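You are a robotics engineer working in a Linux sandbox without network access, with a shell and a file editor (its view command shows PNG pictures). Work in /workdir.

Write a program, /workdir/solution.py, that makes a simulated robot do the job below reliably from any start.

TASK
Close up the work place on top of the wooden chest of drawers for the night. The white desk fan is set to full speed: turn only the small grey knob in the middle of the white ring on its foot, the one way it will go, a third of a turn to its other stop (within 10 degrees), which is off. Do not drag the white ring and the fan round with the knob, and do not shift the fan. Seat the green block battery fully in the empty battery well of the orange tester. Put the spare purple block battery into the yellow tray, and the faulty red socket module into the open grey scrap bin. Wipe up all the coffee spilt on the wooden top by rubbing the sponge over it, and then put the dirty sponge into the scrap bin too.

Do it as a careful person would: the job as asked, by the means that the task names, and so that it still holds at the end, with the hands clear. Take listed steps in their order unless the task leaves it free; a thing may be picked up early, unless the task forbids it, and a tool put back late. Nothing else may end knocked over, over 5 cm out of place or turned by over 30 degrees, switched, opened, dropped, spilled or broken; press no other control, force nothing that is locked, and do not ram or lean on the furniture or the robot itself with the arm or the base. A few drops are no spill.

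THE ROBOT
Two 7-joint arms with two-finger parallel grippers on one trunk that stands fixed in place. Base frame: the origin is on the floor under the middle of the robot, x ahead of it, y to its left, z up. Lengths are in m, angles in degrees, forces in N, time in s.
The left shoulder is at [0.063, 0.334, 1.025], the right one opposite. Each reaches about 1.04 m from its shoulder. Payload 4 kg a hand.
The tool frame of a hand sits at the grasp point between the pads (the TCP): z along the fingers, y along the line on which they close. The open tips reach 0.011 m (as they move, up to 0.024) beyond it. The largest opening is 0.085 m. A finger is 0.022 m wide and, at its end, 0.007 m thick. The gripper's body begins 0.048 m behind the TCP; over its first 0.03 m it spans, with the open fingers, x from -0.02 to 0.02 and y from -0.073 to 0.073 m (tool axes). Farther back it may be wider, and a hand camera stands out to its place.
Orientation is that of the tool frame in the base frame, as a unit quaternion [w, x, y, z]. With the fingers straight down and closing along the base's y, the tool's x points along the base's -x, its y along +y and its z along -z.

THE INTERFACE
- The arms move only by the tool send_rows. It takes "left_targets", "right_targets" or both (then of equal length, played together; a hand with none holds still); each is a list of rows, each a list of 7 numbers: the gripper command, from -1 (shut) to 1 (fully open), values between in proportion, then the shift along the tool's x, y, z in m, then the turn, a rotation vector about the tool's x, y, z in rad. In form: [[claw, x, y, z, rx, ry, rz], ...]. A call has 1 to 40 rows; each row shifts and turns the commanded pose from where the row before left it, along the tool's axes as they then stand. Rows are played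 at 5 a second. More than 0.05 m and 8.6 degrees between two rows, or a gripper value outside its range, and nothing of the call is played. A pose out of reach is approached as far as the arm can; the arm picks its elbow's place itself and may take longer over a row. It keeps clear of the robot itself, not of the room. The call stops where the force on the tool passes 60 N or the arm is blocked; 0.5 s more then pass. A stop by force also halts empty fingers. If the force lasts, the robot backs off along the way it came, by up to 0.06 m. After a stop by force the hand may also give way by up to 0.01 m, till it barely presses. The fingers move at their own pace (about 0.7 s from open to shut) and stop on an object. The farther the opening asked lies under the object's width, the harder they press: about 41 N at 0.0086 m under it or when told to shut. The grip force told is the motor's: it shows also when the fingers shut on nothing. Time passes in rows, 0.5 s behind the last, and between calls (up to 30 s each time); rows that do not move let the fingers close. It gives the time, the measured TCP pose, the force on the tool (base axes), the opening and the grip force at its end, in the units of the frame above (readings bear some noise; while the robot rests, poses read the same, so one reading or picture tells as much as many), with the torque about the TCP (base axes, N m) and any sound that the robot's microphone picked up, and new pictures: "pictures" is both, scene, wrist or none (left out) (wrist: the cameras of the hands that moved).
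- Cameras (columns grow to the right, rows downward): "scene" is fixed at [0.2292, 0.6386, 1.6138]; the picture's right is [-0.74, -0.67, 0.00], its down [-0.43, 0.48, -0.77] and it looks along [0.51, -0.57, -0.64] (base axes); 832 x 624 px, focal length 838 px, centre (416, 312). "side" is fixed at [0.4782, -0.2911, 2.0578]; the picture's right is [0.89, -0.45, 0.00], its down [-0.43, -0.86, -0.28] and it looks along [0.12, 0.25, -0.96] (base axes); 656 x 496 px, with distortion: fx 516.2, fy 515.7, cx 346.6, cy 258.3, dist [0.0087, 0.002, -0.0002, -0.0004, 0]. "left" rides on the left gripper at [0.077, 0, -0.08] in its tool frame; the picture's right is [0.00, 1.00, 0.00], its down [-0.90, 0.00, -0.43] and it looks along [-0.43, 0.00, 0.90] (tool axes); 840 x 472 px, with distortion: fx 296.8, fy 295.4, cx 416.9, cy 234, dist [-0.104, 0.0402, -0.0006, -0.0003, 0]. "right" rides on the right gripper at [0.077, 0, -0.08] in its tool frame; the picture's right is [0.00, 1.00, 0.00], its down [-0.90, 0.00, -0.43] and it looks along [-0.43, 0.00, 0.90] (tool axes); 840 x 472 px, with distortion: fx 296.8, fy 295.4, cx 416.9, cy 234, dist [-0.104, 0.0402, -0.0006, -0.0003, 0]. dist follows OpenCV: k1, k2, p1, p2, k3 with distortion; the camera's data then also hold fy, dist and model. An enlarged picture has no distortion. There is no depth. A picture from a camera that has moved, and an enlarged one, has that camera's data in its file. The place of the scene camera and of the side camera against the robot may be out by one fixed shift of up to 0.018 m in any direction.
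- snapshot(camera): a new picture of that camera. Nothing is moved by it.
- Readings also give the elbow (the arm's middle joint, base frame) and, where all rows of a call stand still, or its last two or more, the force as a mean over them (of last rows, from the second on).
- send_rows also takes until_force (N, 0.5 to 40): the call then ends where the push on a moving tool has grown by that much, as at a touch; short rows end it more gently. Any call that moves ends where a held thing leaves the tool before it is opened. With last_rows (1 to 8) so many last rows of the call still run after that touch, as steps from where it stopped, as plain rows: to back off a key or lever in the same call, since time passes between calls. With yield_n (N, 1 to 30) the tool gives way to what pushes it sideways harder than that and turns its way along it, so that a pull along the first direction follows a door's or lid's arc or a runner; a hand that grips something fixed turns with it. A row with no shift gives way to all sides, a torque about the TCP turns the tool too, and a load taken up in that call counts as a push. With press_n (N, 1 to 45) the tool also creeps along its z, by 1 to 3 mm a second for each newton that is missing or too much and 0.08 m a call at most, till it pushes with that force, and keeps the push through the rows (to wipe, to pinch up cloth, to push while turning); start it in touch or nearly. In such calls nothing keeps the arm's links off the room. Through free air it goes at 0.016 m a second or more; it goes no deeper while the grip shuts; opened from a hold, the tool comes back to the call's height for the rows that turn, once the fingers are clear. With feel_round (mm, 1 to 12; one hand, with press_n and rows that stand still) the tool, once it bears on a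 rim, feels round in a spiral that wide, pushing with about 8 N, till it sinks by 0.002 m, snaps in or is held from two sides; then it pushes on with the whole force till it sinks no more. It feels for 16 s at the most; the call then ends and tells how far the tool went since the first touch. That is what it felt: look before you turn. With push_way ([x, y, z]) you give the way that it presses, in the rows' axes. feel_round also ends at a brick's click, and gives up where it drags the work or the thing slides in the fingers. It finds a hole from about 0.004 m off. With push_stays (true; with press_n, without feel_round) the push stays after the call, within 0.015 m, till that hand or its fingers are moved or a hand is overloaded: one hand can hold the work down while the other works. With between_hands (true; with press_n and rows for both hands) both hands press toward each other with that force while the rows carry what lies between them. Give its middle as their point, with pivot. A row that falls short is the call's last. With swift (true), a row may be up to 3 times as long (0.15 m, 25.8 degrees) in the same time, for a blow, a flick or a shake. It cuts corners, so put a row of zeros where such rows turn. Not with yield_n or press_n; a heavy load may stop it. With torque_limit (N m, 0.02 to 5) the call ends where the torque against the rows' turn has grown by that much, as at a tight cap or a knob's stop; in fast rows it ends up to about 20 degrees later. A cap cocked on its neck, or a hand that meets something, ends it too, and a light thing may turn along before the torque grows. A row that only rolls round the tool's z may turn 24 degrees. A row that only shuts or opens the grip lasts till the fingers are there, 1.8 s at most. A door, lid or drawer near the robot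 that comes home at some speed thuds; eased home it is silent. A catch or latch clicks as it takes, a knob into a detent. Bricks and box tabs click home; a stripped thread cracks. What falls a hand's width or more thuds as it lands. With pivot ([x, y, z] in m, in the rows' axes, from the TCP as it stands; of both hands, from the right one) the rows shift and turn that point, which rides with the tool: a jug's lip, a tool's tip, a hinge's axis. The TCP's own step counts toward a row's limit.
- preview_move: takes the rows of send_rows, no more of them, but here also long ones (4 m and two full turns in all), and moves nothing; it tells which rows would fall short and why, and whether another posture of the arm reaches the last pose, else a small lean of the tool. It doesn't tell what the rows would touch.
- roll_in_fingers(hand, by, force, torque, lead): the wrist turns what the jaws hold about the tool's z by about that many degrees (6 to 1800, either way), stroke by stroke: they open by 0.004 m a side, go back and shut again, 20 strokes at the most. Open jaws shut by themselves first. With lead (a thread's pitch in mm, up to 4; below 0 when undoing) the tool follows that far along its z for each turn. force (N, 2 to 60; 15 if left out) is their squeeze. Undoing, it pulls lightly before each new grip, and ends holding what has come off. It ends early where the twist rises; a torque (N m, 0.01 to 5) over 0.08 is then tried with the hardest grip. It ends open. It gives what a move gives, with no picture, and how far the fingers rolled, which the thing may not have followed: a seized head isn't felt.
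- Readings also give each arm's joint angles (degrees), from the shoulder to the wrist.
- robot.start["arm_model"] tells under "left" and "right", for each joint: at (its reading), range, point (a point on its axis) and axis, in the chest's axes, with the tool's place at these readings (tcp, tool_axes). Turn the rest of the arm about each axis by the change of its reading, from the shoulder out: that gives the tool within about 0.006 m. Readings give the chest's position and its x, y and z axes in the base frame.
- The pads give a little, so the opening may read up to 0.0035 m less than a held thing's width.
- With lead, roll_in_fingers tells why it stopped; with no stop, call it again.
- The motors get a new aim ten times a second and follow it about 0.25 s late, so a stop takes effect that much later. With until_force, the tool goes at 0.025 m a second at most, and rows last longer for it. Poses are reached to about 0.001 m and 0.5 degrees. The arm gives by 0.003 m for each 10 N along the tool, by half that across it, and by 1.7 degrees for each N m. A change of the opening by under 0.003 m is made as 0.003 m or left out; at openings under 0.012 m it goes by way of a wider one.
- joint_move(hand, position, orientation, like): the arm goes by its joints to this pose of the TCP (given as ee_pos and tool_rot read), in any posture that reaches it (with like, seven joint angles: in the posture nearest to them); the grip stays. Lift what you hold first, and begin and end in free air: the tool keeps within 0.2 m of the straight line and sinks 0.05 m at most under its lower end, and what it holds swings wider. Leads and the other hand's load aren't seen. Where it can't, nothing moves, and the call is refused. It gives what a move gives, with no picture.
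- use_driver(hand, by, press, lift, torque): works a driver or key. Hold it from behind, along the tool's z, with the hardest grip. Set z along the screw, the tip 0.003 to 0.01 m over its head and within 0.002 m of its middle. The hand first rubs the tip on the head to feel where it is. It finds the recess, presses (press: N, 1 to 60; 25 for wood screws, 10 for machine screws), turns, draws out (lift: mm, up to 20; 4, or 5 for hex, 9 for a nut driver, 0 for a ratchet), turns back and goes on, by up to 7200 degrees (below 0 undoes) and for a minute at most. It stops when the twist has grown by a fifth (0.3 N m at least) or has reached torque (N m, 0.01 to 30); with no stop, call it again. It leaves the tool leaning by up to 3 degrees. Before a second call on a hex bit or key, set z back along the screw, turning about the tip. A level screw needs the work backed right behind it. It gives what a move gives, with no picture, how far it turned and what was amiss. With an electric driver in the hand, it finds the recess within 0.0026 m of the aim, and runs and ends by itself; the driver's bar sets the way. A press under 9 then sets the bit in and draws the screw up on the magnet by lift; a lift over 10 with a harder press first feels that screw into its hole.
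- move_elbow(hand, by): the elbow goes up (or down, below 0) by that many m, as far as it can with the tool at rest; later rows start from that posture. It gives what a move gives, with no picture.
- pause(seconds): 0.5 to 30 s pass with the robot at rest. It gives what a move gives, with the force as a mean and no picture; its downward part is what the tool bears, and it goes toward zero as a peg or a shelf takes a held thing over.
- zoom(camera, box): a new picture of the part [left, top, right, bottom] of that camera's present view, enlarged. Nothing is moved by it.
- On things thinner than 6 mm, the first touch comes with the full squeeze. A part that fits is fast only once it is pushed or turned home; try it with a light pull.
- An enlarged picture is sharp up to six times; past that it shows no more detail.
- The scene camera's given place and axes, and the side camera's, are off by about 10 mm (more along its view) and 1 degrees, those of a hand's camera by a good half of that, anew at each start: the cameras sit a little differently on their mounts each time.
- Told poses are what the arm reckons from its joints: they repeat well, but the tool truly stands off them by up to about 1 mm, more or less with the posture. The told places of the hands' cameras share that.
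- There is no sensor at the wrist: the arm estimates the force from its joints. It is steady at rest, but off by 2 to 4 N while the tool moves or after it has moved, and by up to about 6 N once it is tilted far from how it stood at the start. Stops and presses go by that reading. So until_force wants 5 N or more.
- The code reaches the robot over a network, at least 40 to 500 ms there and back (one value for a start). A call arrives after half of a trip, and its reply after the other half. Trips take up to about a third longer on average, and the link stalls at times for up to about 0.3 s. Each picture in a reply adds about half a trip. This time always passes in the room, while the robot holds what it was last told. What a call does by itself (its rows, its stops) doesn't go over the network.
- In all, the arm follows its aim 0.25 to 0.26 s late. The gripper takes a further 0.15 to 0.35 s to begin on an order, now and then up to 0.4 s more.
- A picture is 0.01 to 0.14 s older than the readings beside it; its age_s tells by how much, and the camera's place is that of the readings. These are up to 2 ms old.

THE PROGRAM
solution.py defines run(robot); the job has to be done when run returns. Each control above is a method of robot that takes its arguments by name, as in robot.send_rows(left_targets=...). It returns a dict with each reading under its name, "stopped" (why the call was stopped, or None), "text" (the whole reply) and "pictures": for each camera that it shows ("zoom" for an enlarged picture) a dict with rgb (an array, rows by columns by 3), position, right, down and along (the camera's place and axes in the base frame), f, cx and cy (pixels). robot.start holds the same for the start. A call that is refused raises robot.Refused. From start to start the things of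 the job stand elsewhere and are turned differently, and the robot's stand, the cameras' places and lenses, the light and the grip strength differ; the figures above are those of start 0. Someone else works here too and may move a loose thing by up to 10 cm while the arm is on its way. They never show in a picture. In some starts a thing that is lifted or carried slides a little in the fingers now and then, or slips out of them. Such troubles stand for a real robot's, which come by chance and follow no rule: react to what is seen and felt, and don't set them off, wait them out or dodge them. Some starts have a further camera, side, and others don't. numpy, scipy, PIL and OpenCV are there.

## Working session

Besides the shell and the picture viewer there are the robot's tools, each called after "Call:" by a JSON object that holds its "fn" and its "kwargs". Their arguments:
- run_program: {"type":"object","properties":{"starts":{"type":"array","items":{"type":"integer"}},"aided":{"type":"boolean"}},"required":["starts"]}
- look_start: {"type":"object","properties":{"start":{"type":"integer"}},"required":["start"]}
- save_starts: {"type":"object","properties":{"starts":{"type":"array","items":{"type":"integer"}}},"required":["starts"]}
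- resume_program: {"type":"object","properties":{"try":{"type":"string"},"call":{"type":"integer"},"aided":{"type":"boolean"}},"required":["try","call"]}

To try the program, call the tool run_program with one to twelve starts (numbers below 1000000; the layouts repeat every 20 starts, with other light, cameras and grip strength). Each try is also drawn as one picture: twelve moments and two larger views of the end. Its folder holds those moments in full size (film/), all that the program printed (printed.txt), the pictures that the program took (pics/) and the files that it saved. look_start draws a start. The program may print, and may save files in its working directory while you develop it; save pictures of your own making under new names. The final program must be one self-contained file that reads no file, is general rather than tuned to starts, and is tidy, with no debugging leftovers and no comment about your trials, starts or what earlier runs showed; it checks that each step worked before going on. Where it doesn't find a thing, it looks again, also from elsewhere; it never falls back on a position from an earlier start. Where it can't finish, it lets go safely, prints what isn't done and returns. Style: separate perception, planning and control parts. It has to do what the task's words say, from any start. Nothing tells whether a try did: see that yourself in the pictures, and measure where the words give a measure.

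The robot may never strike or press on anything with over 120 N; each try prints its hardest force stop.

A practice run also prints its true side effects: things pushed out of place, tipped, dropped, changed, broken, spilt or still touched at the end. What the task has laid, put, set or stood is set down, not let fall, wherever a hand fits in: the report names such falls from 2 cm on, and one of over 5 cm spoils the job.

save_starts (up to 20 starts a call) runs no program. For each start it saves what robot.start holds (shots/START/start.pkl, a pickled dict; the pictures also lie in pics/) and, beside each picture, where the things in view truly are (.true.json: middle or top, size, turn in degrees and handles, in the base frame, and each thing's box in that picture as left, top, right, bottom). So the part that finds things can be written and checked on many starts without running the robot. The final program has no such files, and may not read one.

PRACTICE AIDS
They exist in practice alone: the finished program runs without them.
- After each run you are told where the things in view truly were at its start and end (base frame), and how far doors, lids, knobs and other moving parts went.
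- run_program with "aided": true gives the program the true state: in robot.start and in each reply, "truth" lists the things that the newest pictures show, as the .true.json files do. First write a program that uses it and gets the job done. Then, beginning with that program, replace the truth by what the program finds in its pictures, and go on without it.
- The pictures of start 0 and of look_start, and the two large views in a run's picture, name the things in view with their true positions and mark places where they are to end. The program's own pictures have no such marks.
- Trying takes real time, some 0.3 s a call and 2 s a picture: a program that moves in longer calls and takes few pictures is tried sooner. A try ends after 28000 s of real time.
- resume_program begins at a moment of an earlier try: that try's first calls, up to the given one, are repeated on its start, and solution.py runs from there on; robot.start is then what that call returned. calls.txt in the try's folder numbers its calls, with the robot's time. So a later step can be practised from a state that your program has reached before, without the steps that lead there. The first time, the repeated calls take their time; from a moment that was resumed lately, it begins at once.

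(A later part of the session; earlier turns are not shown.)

View /workdir/view/scene_0.png

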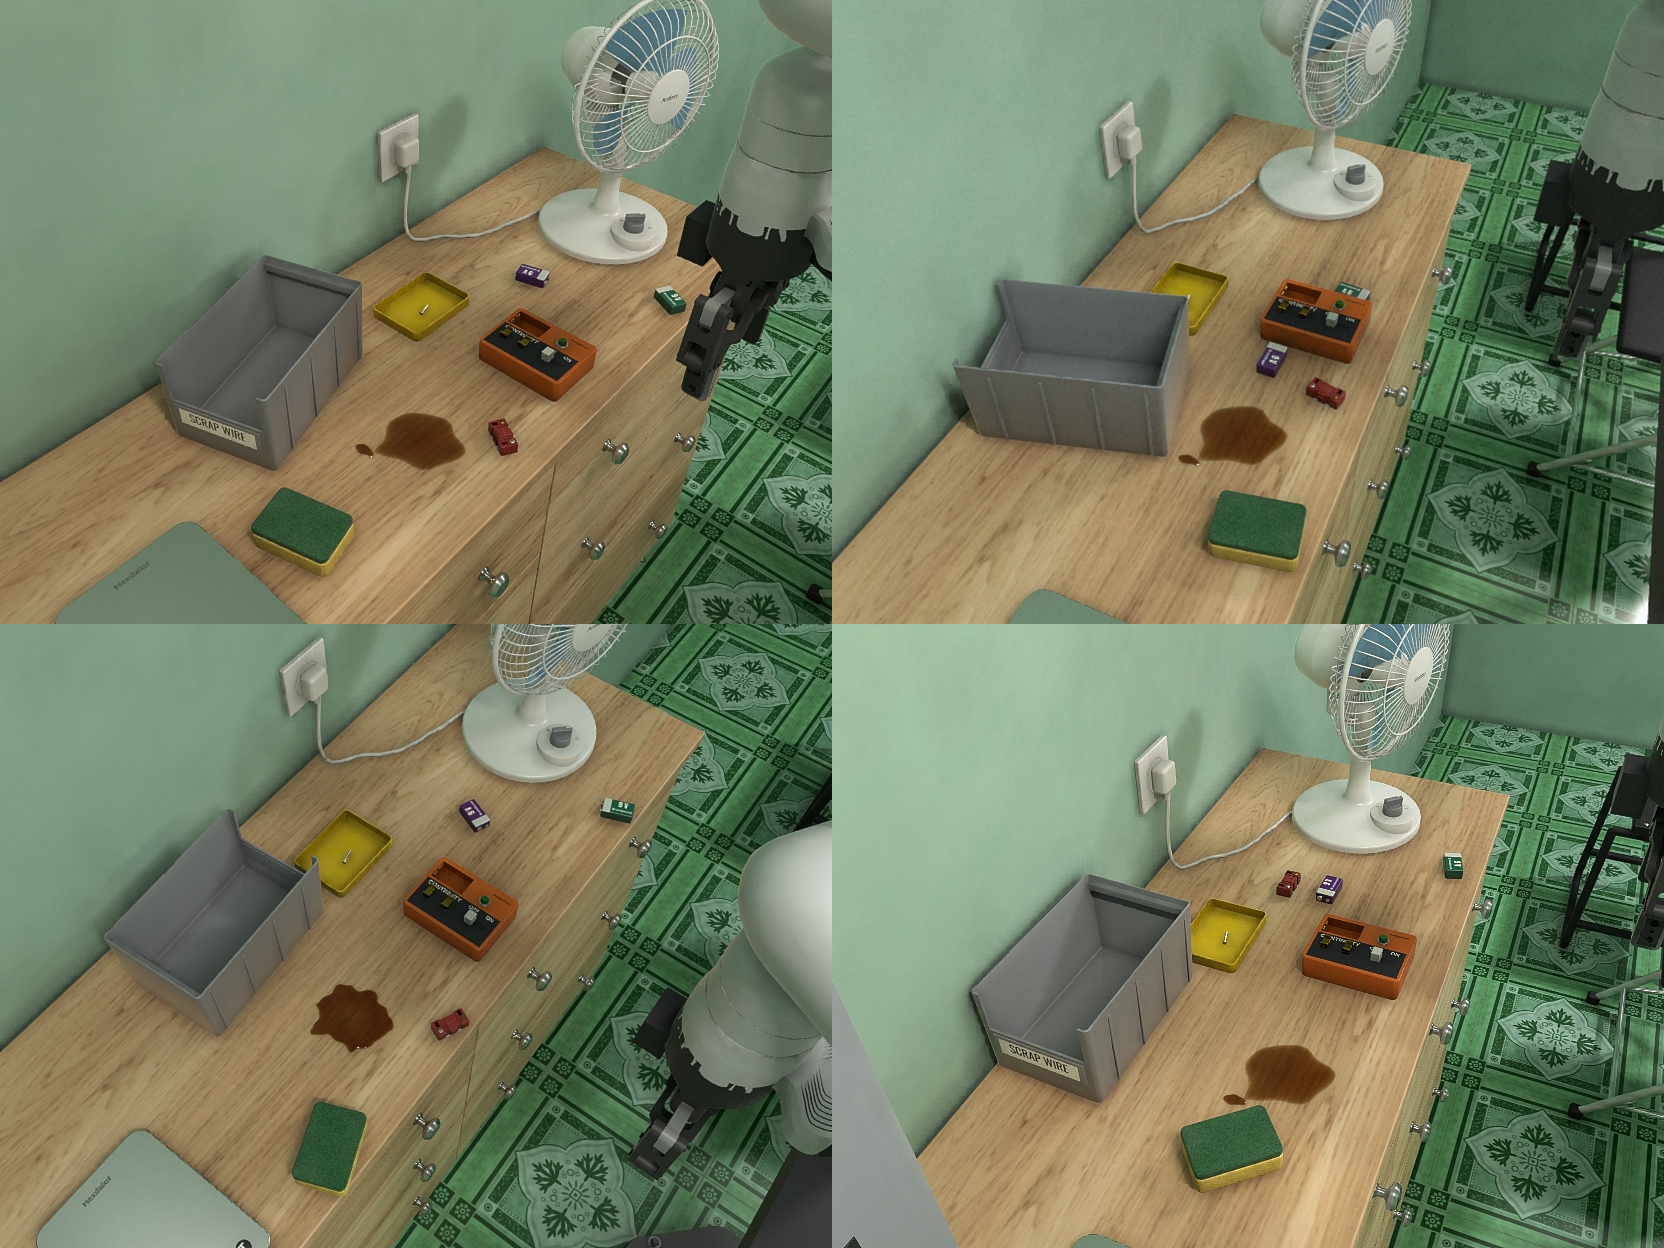

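View /workdir/view/scene_1.png

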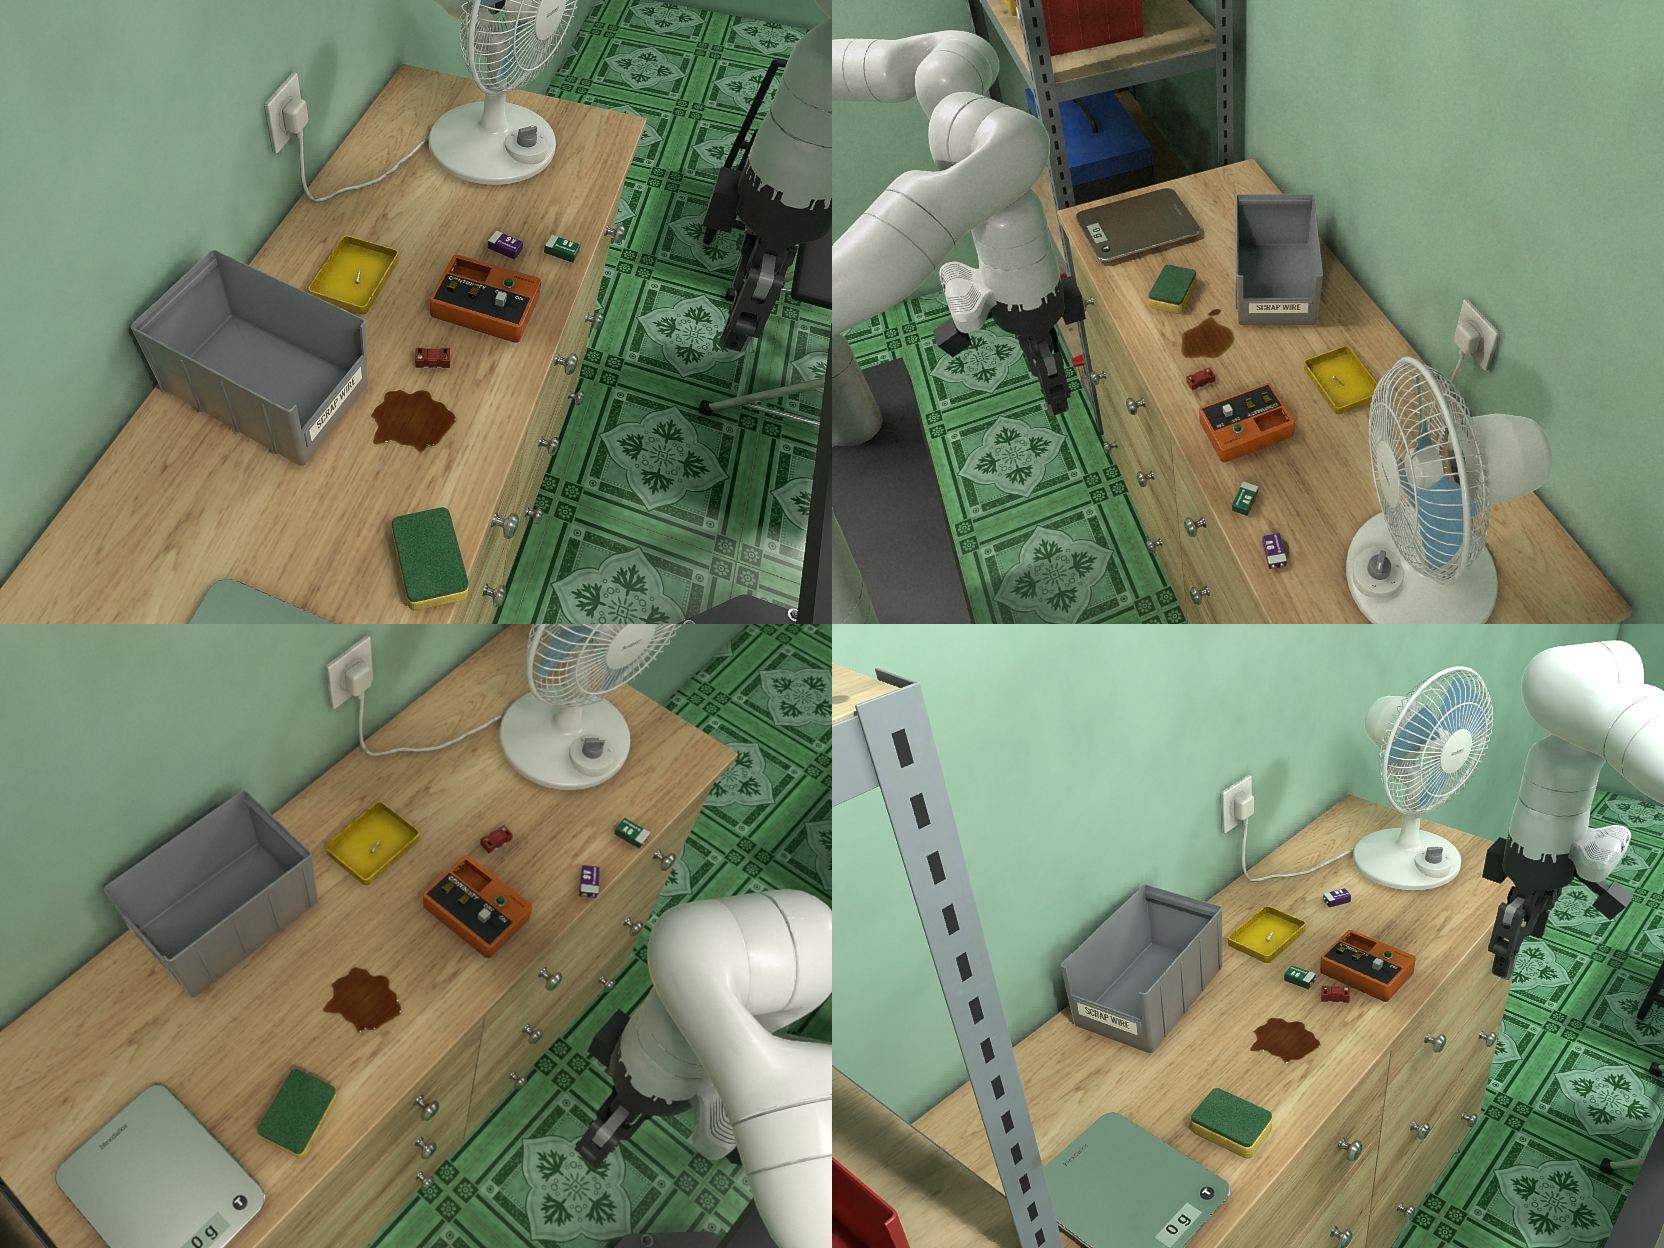

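View /workdir/view/scene_2.png

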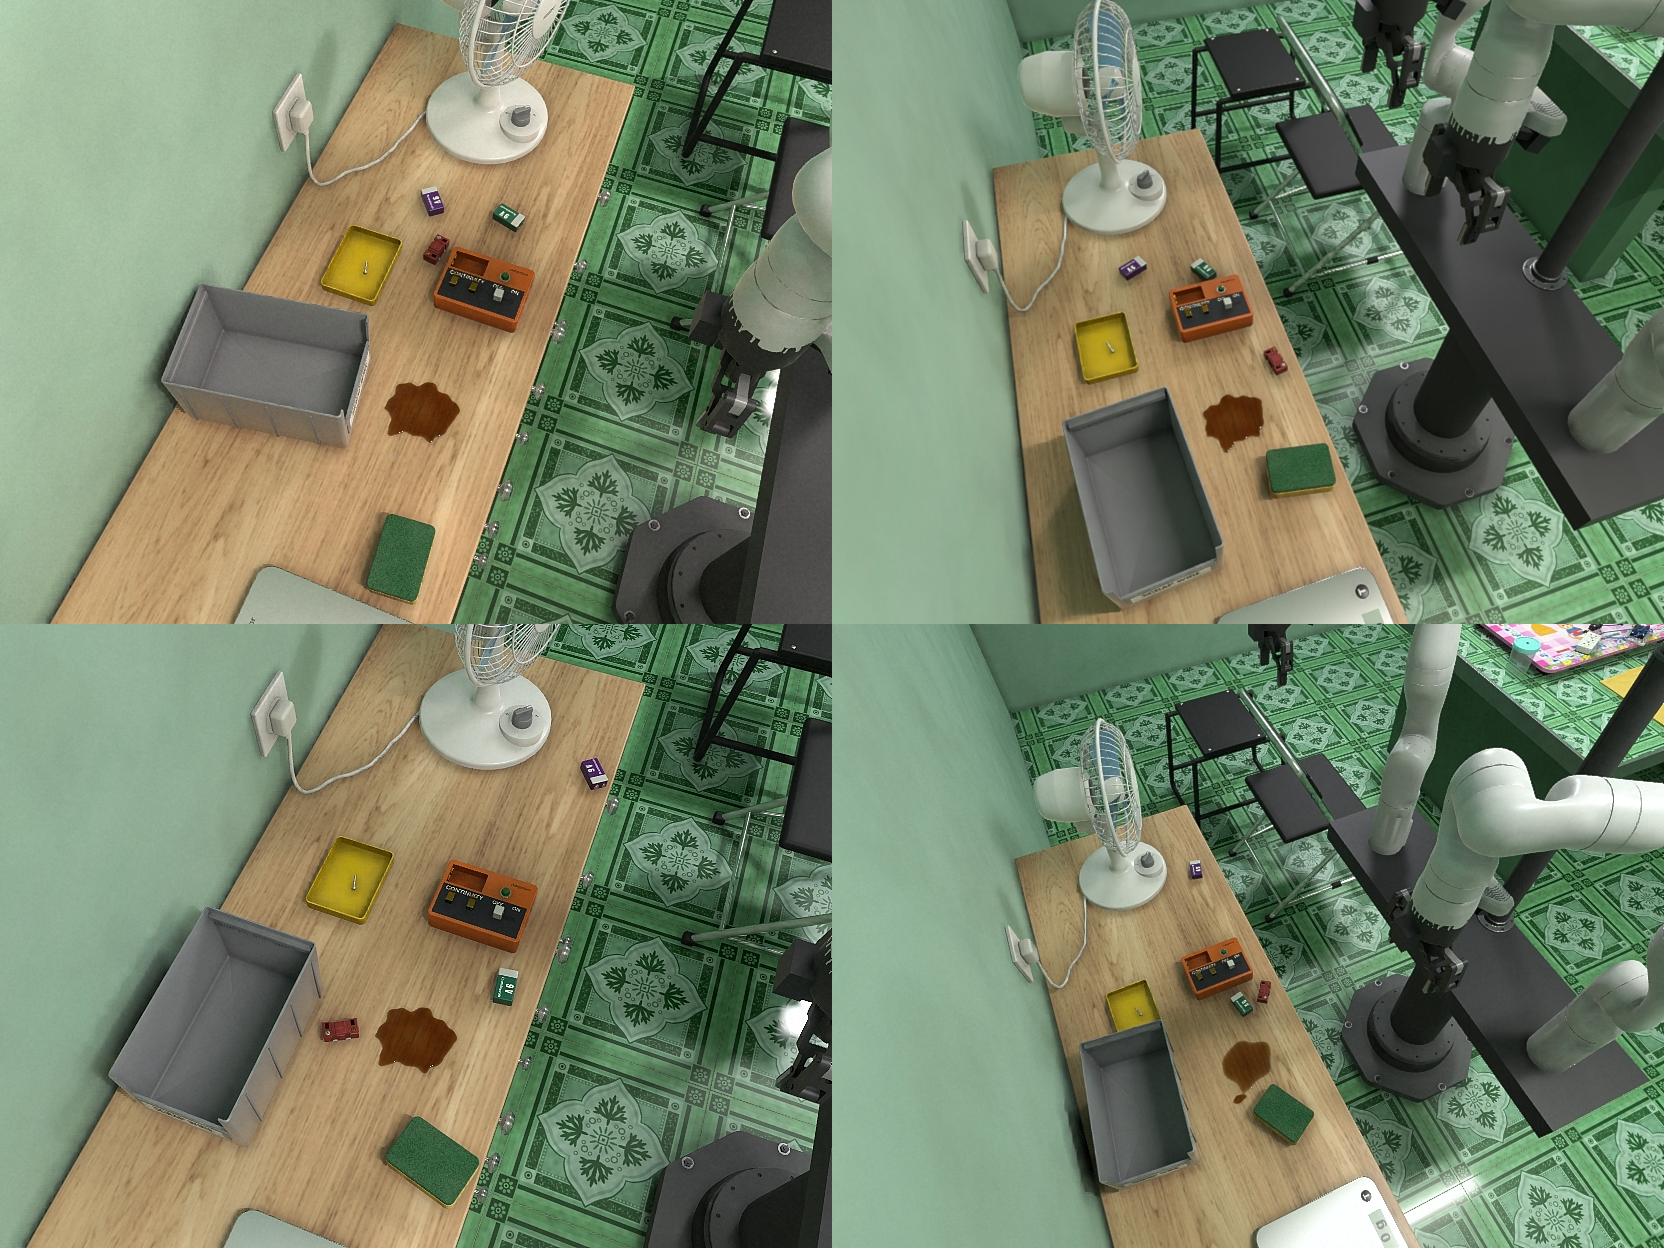

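View /workdir/view/scene_3.png

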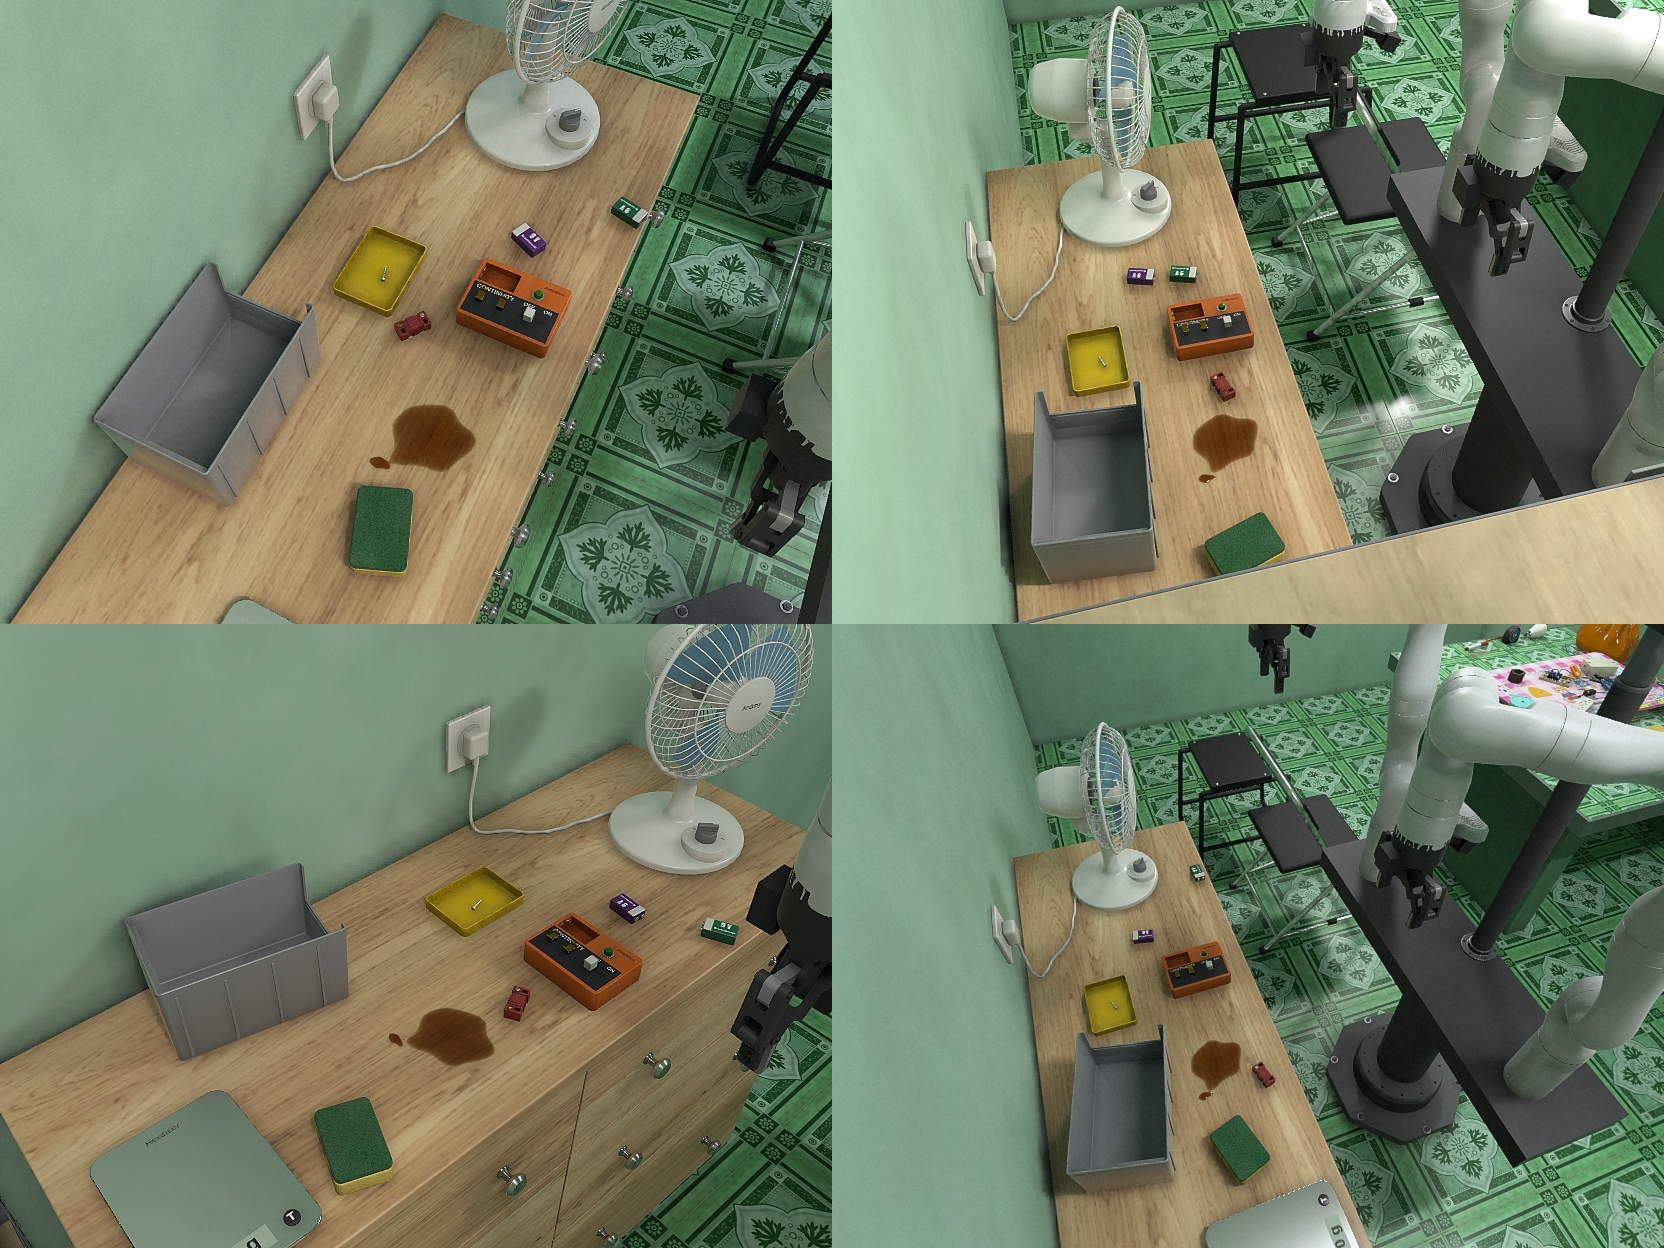

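View /workdir/view/scene_4.png

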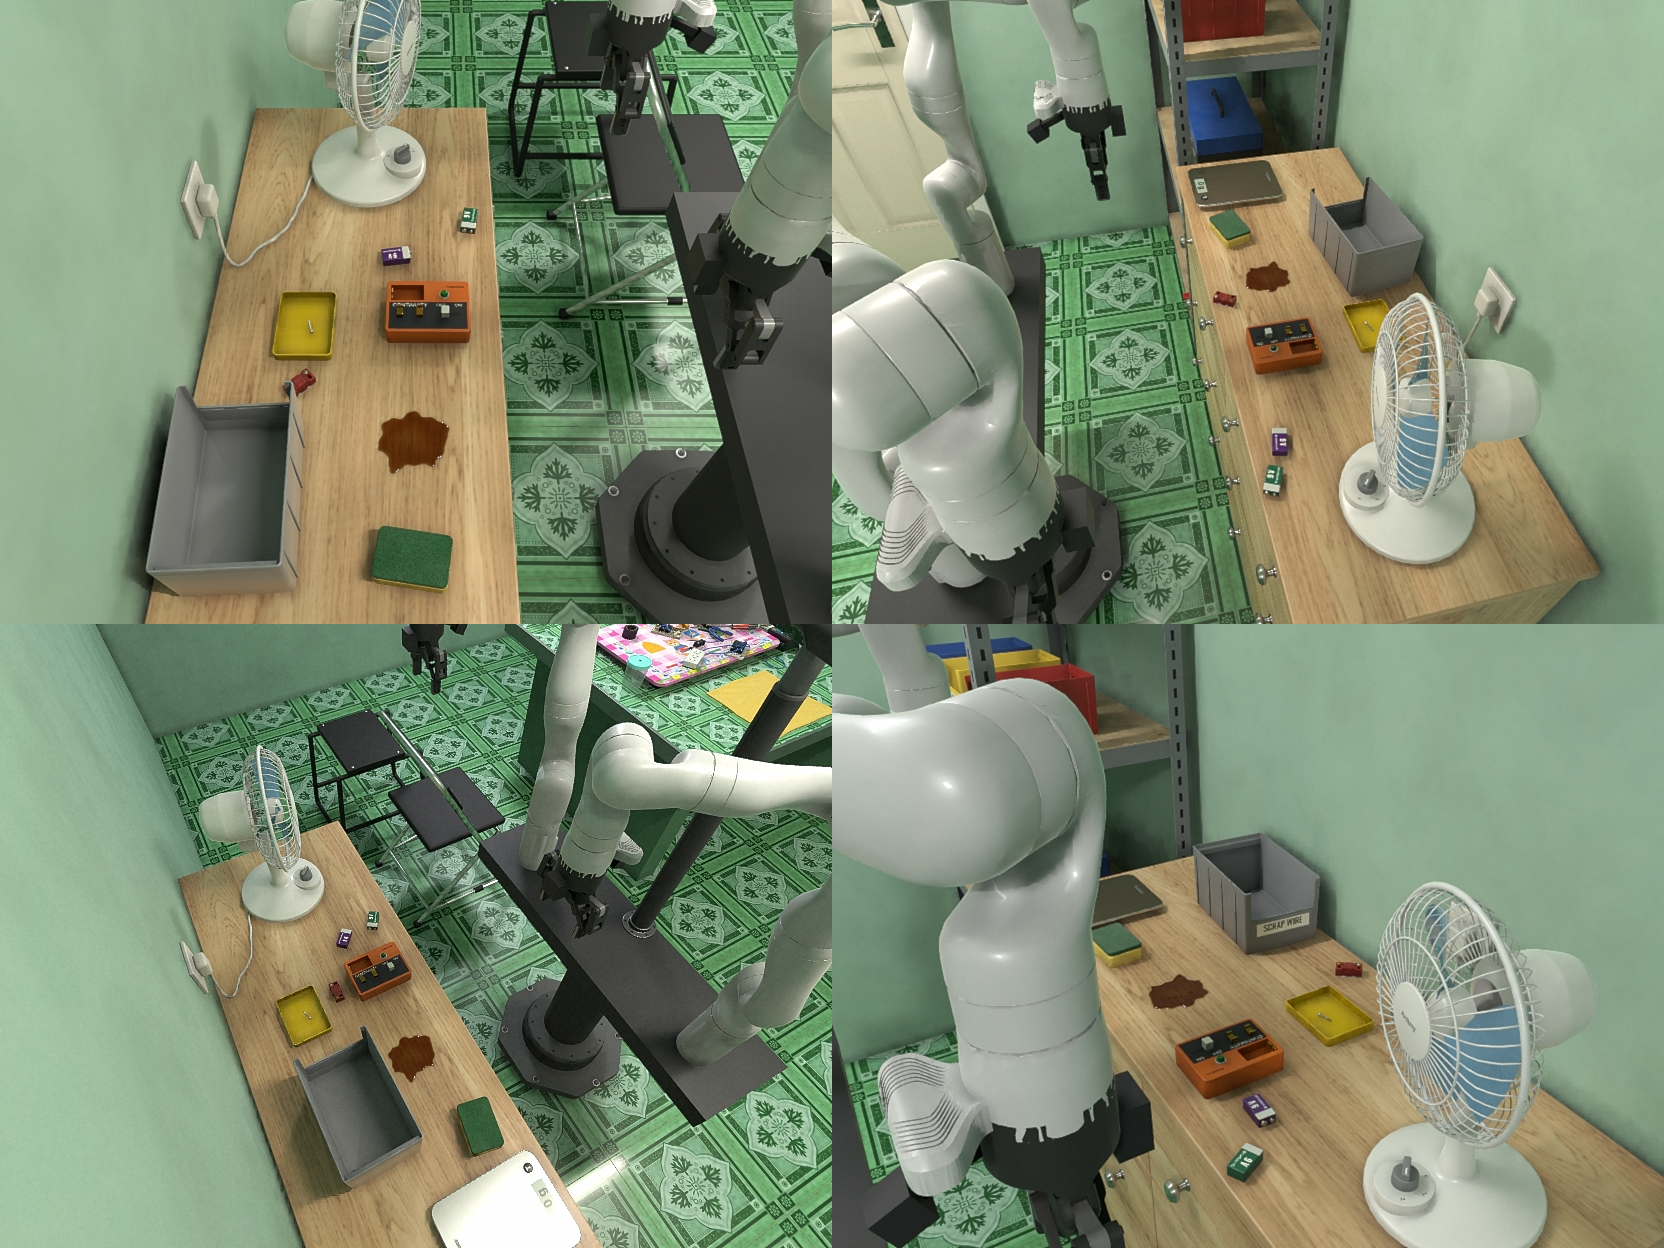

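```bash
cd /workdir; cat > dev/base.py <<'E'
import numpy as np, cv2, pickle, time
from scipy.spatial.transform import Rotation as Rot

def quat_R(q): return Rot.from_quat([q[1],q[2],q[3],q[0]]).as_matrix()
def R_quat(R):
    q=Rot.from_matrix(R).as_quat(); return [float(q[3]),float(q[0]),float(q[1]),float(q[2])]
DOWN=np.diag([-1.,1.,-1.])
def Rz(a): return Rot.from_euler('z',a,degrees=True).as_matrix()
def Ry(a): return Rot.from_euler('y',a,degrees=True).as_matrix()
def orient(yaw,tilt=0): return Rz(yaw)@Ry(-tilt)@DOWN
def project(pic,P):
    d=np.atleast_2d(P)-pic['position']
    x=d@pic['right']/(d@pic['along']); y=d@pic['down']/(d@pic['along'])
    if 'dist' in pic:
        k1,k2,p1,p2,k3=pic['dist']; r2=x*x+y*y; s=1+k1*r2+k2*r2*r2+k3*r2**3
        x,y=x*s+2*p1*x*y+p2*(r2+2*x*x), y*s+p1*(r2+2*y*y)+2*p2*x*y
    return np.stack([pic['f']*x+pic['cx'],pic.get('fy',pic['f'])*y+pic['cy']],-1)
class Bot:
    def __init__(s,robot):
        s.r=robot; s.last=dict(robot.start); s.claw={'left':1.,'right':1.}
    def pose(s,h): return np.array(s.last[h+'_ee_pos']),quat_R(s.last[h+'_tool_rot'])
    def rows(s,h,p,R,step=0.04,ang=8.0,claw=None,p0=None,R0=None):
        if p0 is None: p0,R0=s.pose(h)
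        rv=Rot.from_matrix(R0.T@R).as_rotvec(); d=np.array(p)-p0
        n=int(max(1,np.ceil(np.linalg.norm(d)/step),np.ceil(np.degrees(np.linalg.norm(rv))/ang)))
        if claw is not None: s.claw[h]=claw
        out=[];Rc=R0
        for i in range(n):
            out.append([s.claw[h]]+list(map(float,Rc.T@d/n))+list(map(float,rv/n))); Rc=Rc@Rot.from_rotvec(rv/n).as_matrix()
        return out
    def send(s,h,rows,**k):
        for i in range(0,len(rows),40):
            rep=s.r.send_rows(**{h+'_targets':rows[i:i+40]},**k); s.last.update(rep)
            if rep['stopped']: print('STOP',rep['stopped']); break
        return rep
    def move(s,h,p,R,step=0.04,claw=None,**k):
        rep=s.send(h,s.rows(h,p,R,step,claw=claw),**k)
        q,Q=s.pose(h)
        print(h,'to',np.round(p,4),'err mm',np.round((q-p)*1000,1),'deg',round(np.degrees(Rot.from_matrix(Q.T@R).magnitude()),2),rep[h+'_joint angles'],rep[h+'_wrist_force'],rep[h+'_gripper_width'],rep['clock'])
        return rep
    def zoom_at(s,cam,pic,P,half,asp=1.0):
        u,v=project(pic,np.array(P))[0]
        return s.r.zoom(camera=cam,box=[int(u-half*asp),int(v-half),int(u+half*asp),int(v+half)])
E
cat > dev/e1.py <<'E'
def run(robot):
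    b=Bot(robot)
    pic=robot.start['pictures']['scene']
    for P,h in (([0.697,-0.413,0.887],50),([0.66,-0.10,0.86],70)):
        z=b.zoom_at('scene',pic,P,h)
        print({k:(v if k!='rgb' else v.shape) for k,v in z['pictures']['zoom'].items()}); print(z['text']); print(z.keys())
    b.move('right',[0.40,-0.35,1.15],orient(0))
    r=b.move('right',[0.52,-0.36,0.98],orient(-15,35),pictures='both')
    print(r['text'])
    b.zoom_at('right',r['pictures']['right'],[0.697,-0.413,0.887],45)
    r=b.move('right',[0.66,-0.115,0.98],orient(0,0),pictures='both')
    b.zoom_at('right',r['pictures']['right'],[0.681,-0.115,0.86],50)
    b.zoom_at('right',r['pictures']['right'],[0.761,-0.237,0.85],50)
    r=b.move('right',[0.66,-0.115,0.96],orient(90,0),pictures='both')
    b.zoom_at('right',r['pictures']['right'],[0.681,-0.115,0.86],60)
    r=b.move('right',[0.66,-0.115,0.96],orient(90,0),claw=-1,pictures='wrist')
    print(r['truth'])
    pickle.dump(r,open('r.pkl','wb'))
E
cat dev/base.py dev/e1.py > solution.py
```

```text
(no output)
```

Call:
{"fn": "run_program", "kwargs": {"starts": [0], "aided": true}}

```text
start 0: the program ran to its end; ended at 15 s after 11 calls; force stops 0; side effects: sponge was laid on the spill, not wiped over it; picture: runs/002_start0/film.png
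truly, at the start (base frame, m): desk fan speed dial middle [0.697, -0.413, 0.887], turned to 120.0 degrees (shut 0.0, open 120.0); block battery middle [0.578, -0.325, 0.848], turned 152.0 degrees; battery well top [0.681, -0.115, 0.86], turned 180.0 degrees; block battery middle [0.761, -0.237, 0.848], turned 14.0 degrees; parts tray middle [0.84, -0.07, 0.848], turned -90.0 degrees; socket module middle [0.596, 0.055, 0.849], turned -31.0 degrees; scrap bin middle [0.868, 0.187, 0.902], turned -162.0 degrees; sponge middle [0.671, 0.314, 0.856]; tester switch middle [0.624, -0.074, 0.881], slid to 0.0 (shut 0.0, open 0.016)
truly, at the end (base frame, m): desk fan speed dial middle [0.697, -0.413, 0.887], turned to 120.0 degrees (shut 0.0, open 120.0); block battery middle [0.578, -0.325, 0.848], turned 152.0 degrees; battery well top [0.681, -0.115, 0.86], turned 180.0 degrees; block battery middle [0.761, -0.237, 0.848], turned 14.0 degrees; parts tray middle [0.84, -0.07, 0.848], turned -90.0 degrees; socket module middle [0.596, 0.055, 0.849], turned -31.0 degrees; scrap bin middle [0.868, 0.187, 0.902], turned -162.0 degrees; sponge middle [0.671, 0.314, 0.856]; tester switch middle [0.624, -0.074, 0.881], slid to 0.0 (shut 0.0, open 0.016); continuity tester middle [0.65, -0.09, 0.861], turned 180.0 degrees; box screw middle [0.834, -0.069, 0.844], turned -161.0 degrees; desk fan cord middle [0.917, -0.278, 0.864]; desk fan plug middle [0.988, -0.19, 1.0], turned -90.0 degrees; desk fan middle [0.765, -0.432, 1.039], turned -105.0 degrees; top right drawer unit drawer middle [0.697, -0.294, 0.675], slid to 0.0 (shut 0.0, open 0.353); desk fan vanes middle [0.724, -0.421, 1.105], turned to 138929.0 degrees (shut 0.0, open 180.0)
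truly, parts that move: desk fan speed dial turns from 0 (shut) to 120 (open) degrees: 120 at the start, 120 to 120 on the way, 120 at the end; tester switch slides from 0 (shut) to 16 (open) mm: 0 at the start, 0 to 0 on the way, 0 at the end; desk fan vanes turns from 0 (shut) to 180 (open) degrees: 89189.3 at the start, 89189.3 to 138929 on the way, 138929 at the end; top right drawer unit drawer slides from 0 (shut) to 353 (open) mm: 0 at the start, 0 to 0 on the way, 0 at the end; brass terminal screw turns from 0 (shut) to 720 (open) degrees: 0 at the start, 0 to 0 on the way, 0 at the end; silver terminal screw turns from 0 (shut) to 720 (open) degrees: 0 at the start, 0 to 0 on the way, 0 at the end
97, -0.413, 0.886]], 'moves': 'turns', 'axis': [0.0, 0.0, -1.0], 'pivot': [0.697, -0.413, 0.876], 'now': 120.0, 'shut_open': [0.0, 120.0]}, {'name': 'block battery', 'centre': [0.578, -0.325, 0.848], 'size': [0.048, 0.026, 0.017], 'yaw': 152.0, 'tilt': 0, 'foot_top_z': [0.84, 0.857]}, {'name': 'battery well', 'top': [0.681, -0.115, 0.86], 'size': [0.05, 0.03], 'yaw': 180.0}, {'name': 'block battery', 'centre': [0.761, -0.237, 0.848], 'size': [0.048, 0.026, 0.017], 'yaw': 14.0, 'tilt': 0, 'foot_top_z': [0.84, 0.857]}, {'name': 'parts tray', 'centre': [0.84, -0.07, 0.848], 'size': [0.12, 0.09, 0.016], 'yaw': -90.0, 'tilt': 0, 'foot_top_z': [0.84, 0.856]}, {'name': 'socket module', 'centre': [0.596, 0.055, 0.849], 'size': [0.045, 0.022, 0.019], 'yaw': -31.0, 'tilt': 0, 'foot_top_z': [0.84, 0.859]}, {'name': 'scrap bin', 'centre': [0.868, 0.187, 0.902], 'size': [0.15, 0.235, 0.125], 'yaw': -162.0, 'tilt': 0, 'foot_top_z': [0.84, 0.965], 'handles': [[0.833, 0.296, 0.905]]}, {'name': 'sponge', 'centre': [0.671, 0.314, 0.856], 'corners': [[0.636, 0.273, 0.843], [0.722, 0.297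, 0.843], [0.706, 0.354, 0.843], [0.62, 0.331, 0.857]], 'top_z': 0.872}, {'name': 'tester switch', 'centre': [0.624, -0.074, 0.881], 'moves': 'slides', 'axis': [-1.0, 0.0, 0.0], 'now': 0.0, 'shut_open': [0.0, 0.016]}, {'name': 'continuity tester', 'centre': [0.65, -0.09, 0.861], 'size': [0.13, 0.096, 0.043], 'yaw': 180.0, 'tilt': 0, 'foot_top_z': [0.84, 0.883]}, {'name': 'box screw', 'centre': [0.834, -0.069, 0.844], 'size': [0.007, 0.007, 0.024], 'yaw': -161.0, 'tilt': 86, 'foot_top_z': [0.839, 0.85]}, {'name': 'desk fan cord', 'centre': [0.917, -0.278, 0.864], 'corners': [[0.837, -0.451, 0.852], [0.977, -0.184, 0.899], [0.974, -0.183, 0.87], [0.837, -0.451, 0.852]], 'top_z': 0.97}, {'name': 'desk fan plug', 'centre': [0.988, -0.19, 1.0], 'size': [0.036, 0.04, 0.043], 'yaw': -90.0, 'tilt': 90, 'foot_top_z': [0.98, 1.02]}, {'name': 'desk fan', 'centre': [0.765, -0.432, 1.039], 'size': [0.268, 0.22, 0.399], 'yaw': -105.0, 'tilt': 0, 'foot_top_z': [0.84, 1.239], 'handles': [[0.76, -0.43, 0.977]]}, {'name': 'top right drawer unit drawer', 'centre': [0.697, -0.294, 0.675], 'handles': [[0.524, -0.142, 0.705], [0.524, -0.446, 0.705]], 'moves': 'slides', 'axis': [-1.0, 0.0, 0.0], 'now': 0.0, 'shut_open': [0.0, 0.353]}, {'name': 'desk fan vanes', 'centre': [0.724, -0.421, 1.105], 'moves': 'turns', 'axis': [0.97, -0.26, 0.0], 'pivot': [0.75, -0.428, 1.105], 'now': 138550.0, 'shut_open': [0.0, 180.0]}]
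```

```bash
cd /workdir/runs/002_start0; ls -R . | head -60; cut -c1-900 printed.txt | head -70; cat calls.txt
```

```text
.:
calls.txt
film
film.png
pics
printed.txt
r.pkl
solution.py

./film:
00_0s.png
01_0s.png
02_7s.png
03_7s.png
04_7s.png
05_10s.png
06_10s.png
07_13s.png
08_13s.png
09_13s.png
10_15s.png
11_15s.png

./pics:
000_left.json
000_left.png
000_right.json
000_right.png
000_scene.json
000_scene.png
000_side.json
000_side.png
001_zoom.json
001_zoom.png
002_zoom.json
002_zoom.png
004_right.json
004_right.png
004_scene.json
004_scene.png
005_zoom.json
005_zoom.png
006_right.json
006_right.png
006_scene.json
006_scene.png
007_zoom.json
007_zoom.png
008_zoom.json
008_zoom.png
009_right.json
009_right.png
009_scene.json
009_scene.png
010_zoom.json
010_zoom.png
011_right.json
011_right.png
{'position': array([0.2292, 0.6386, 1.6138]), 'right': array([-0.743 , -0.6693,  0.    ]), 'down': array([-0.4289,  0.4761, -0.7677]), 'along': array([ 0.5138, -0.5704, -0.6408]), 'f': 5226.2, 'cx': -1006.7, 'cy': 886.1, 'age_s': 0.048, 'rgb': (624, 832, 3)}
6.24 times; it has an f, cx and cy of its own
dict_keys(['stopped', 'text', '6.24 times; it has an f, cx and cy of its own', 'truth', 'pictures'])
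{'position': array([0.2292, 0.6386, 1.6138]), 'right': array([-0.743 , -0.6693,  0.    ]), 'down': array([-0.4289,  0.4761, -0.7677]), 'along': array([ 0.5138, -0.5704, -0.6408]), 'f': 3733.0, 'cx': -159.0, 'cy': 173.8, 'age_s': 0.031, 'rgb': (624, 832, 3)}
4.46 times; it has an f, cx and cy of its own
dict_keys(['stopped', 'text', '4.46 times; it has an f, cx and cy of its own', 'truth', 'pictures'])
right to [ 0.4  -0.35  1.15] err mm [-0.2 -0.8 -0.2] deg 0.0 [8.1, 3.3, 12.8, 84.1, -0.7, 92.7, -175.4] [-0.4, -1.0, -2.8] 0.0853 3.2
right to [ 0.52 -0.36  0.98] err mm [ 0.4 -0.1  0.9] deg 0.2 [69.8, 21.4, 85.9, 125.7, -49.7, 23.5, -144.8] [0.8, 1.9, 0.2] 0.0853 6.7
clock: 6.7
left_ee_pos: [0.3637, 0.0964, 1.156]
left_tool_rot: [0.0, 0.0, 1.0, 0.0]
left_wrist_force: [0.6, -0.1, -0.8]
left_wrist_torque: [-0.03, 0.04, -0.01]
left_gripper_width: 0.0853
left_grip_force: 0.1
left_joint angles: [37.8, 9.5, 0.6, 75.7, -0.1, 94.7, 142.8]
left_elbow: [0.118, 0.2909, 1.4399]
right_ee_pos: [0.5204, -0.3601, 0.9809]
right_tool_rot: [0.298, 0.126, 0.945, -0.04]
right_wrist_force: [0.8, 1.9, 0.2]
right_wrist_torque: [-0.42, 0.04, -0.31]
right_gripper_width: 0.0853
right_grip_force: 0.0
right_joint angles: [69.8, 21.4, 85.9, 125.7, -49.7, 23.5, -144.8]
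right_elbow: [0.1259, -0.184, 1.4139]
right joints allow a turn about the tool's z of: [50.0, -360.0]
chest position: [0.0, 0.0, 1.0247]
chest axes: [[1.0, 0.0, 0.0], [0.0, 1.0, 0.0], [0.0, 0.0, 1.0]]
right to [ 0.66  -0.115  0.98 ] err mm [-1.1  1.2 -0.4] deg 0.58 [40.5, 63.3, 84.8, 42.9, -67.4, 105.8, -175.3] [0.6, -0.6, -1.2] 0.0853 9.7
right to [ 0.66  -0.115  0.96 ] err mm [ 0.2 -0.1  0.1] deg 0.48 [39.9, 61.6, 75.1, 44.9, -60.0, 100.6, -86.2] [0.3, 0.1, -0.7] 0.0853 13.1
right to [ 0.66  -0.115  0.96 ] err mm [-0.2  0.1  0. ] deg 0.36 [40.7, 61.4, 75.4, 46.0, -59.7, 99.8, -85.9] [0.8, -1.9, -1.4] 0.0 15.0
[{'name': 'desk fan speed dial', 'centre': [0.697, -0.413, 0.887], 'handles': [[0.697, -0.413, 0.886]], 'moves': 'turns', 'axis': [0.0, 0.0, -1.0], 'pivot': [0.697, -0.413, 0.876], 'now': 120.0, 'shut_open': [0.0, 120.0]}, {'name': 'block battery', 'centre': [0.578, -0.325, 0.848], 'size': [0.048, 0.026, 0.017], 'yaw': 152.0, 'tilt': 0, 'foot_top_z': [0.84, 0.857]}, {'name': 'battery well', 'top': [0.681, -0.115, 0.86], 'size': [0.05, 0.03], 'yaw': 180.0}, {'name': 'block battery', 'centre': [0.761, -0.237, 0.848], 'size': [0.048, 0.026, 0.017], 'yaw': 14.0, 'tilt': 0, 'foot_top_z': [0.84, 0.857]}, {'name': 'parts tray', 'centre': [0.84, -0.07, 0.848], 'size': [0.12, 0.09, 0.016], 'yaw': -90.0, 'tilt': 0, 'foot_top_z': [0.84, 0.856]}, {'name': 'socket module', 'centre': [0.596, 0.055, 0.849], 'size': [0.045, 0.022, 0.019], 'yaw': -31.0, 'tilt': 0, 'foot_top_z': [0.84, 0.859]}, {'name': '
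1 0.1 s zoom
2 0.3 s zoom
3 3.2 s send_rows
4 6.7 s send_rows
5 6.9 s zoom
6 9.7 s send_rows
7 9.9 s zoom
8 10.0 s zoom
9 13.1 s send_rows
10 13.3 s zoom
11 15.0 s send_rows
```

View /workdir/runs/002_start0/film.png

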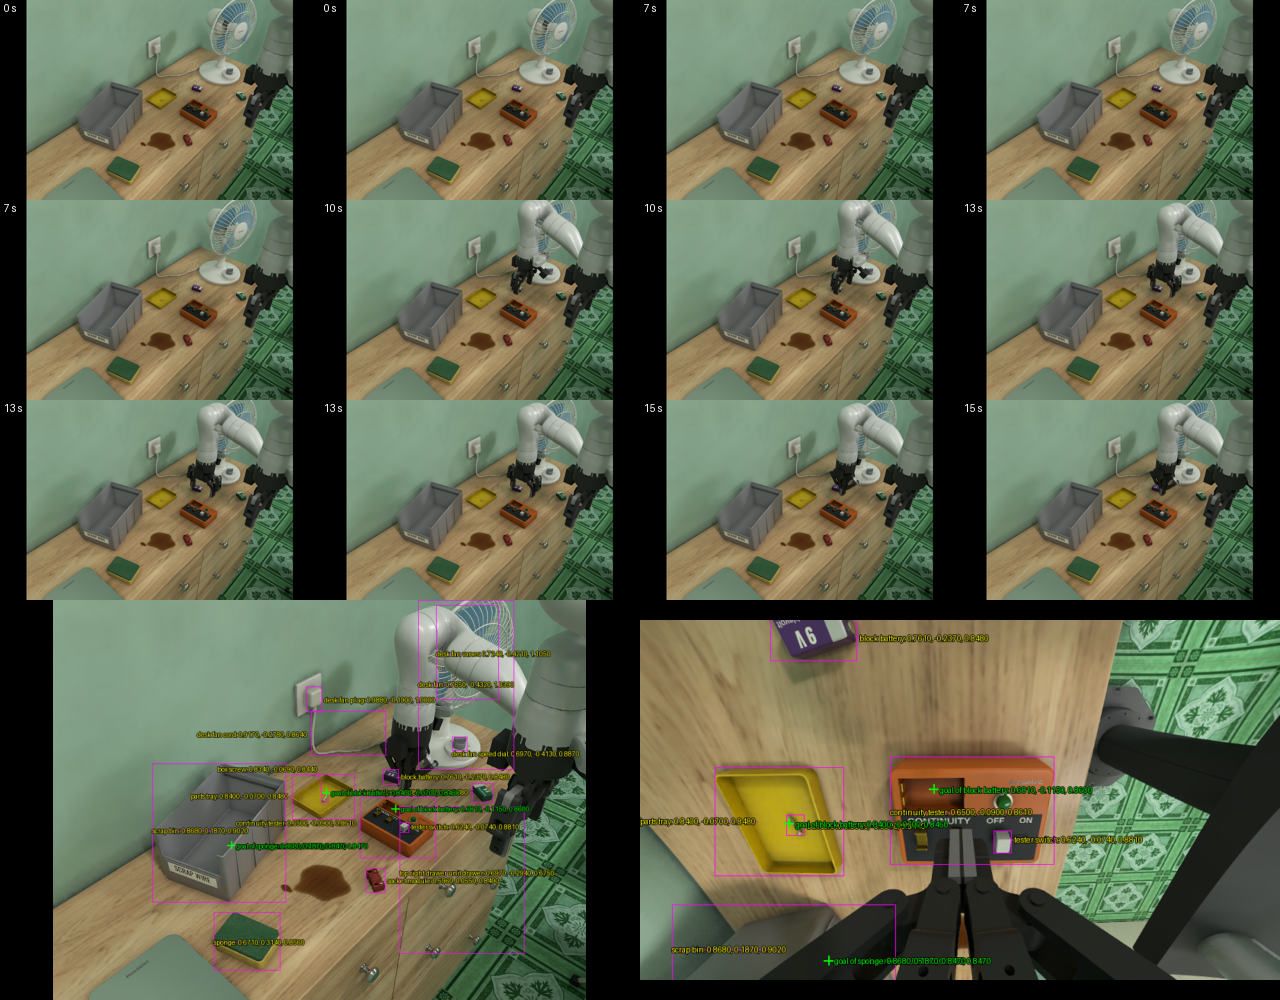

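```bash
cd /workdir; cat > dev/mont.py <<'E'
import sys
from PIL import Image, ImageDraw
def mont(files,out,cols=2,w=832):
    ims=[Image.open(f).convert('RGB') for f in files]
    ims=[i.resize((w,int(i.height*w/i.width)),Image.LANCZOS) for i in ims]
    rows=[ims[i:i+cols] for i in range(0,len(ims),cols)]
    H=sum(max(i.height for i in r) for r in rows)
    m=Image.new('RGB',(w*cols,H)); y=0;k=0
    for r in rows:
        for j,i in enumerate(r):
            m.paste(i,(j*w,y)); ImageDraw.Draw(m).text((j*w+3,y+3),'/'.join(files[k].split('/')[-3:]).replace('pics/',''),fill=(255,255,0)); k+=1
        y+=max(i.height for i in r)
    m.save(out)
if __name__=='__main__':
    mont(sys.argv[4:],sys.argv[1],int(sys.argv[2]),int(sys.argv[3]))
E
P=runs/002_start0/pics; python3 dev/mont.py view/m.png 2 832 $P/001_zoom.png $P/002_zoom.png $P/005_zoom.png $P/007_zoom.png $P/008_zoom.png $P/010_zoom.png; python3 dev/mont.py view/m2.png 2 840 $P/004_right.png $P/006_right.png $P/009_right.png $P/011_right.png; cat $P/005_zoom.json
```

```text
{"position": [0.4153, -0.3305, 1.0024], "right": [0.2619, 0.9651, -0.0019], "down": [0.4773, -0.1278, 0.8694], "along": [0.8389, -0.2286, -0.4941], "f": 1539.7, "cx": 445.6, "cy": 15.4, "age_s": 0.036}
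```

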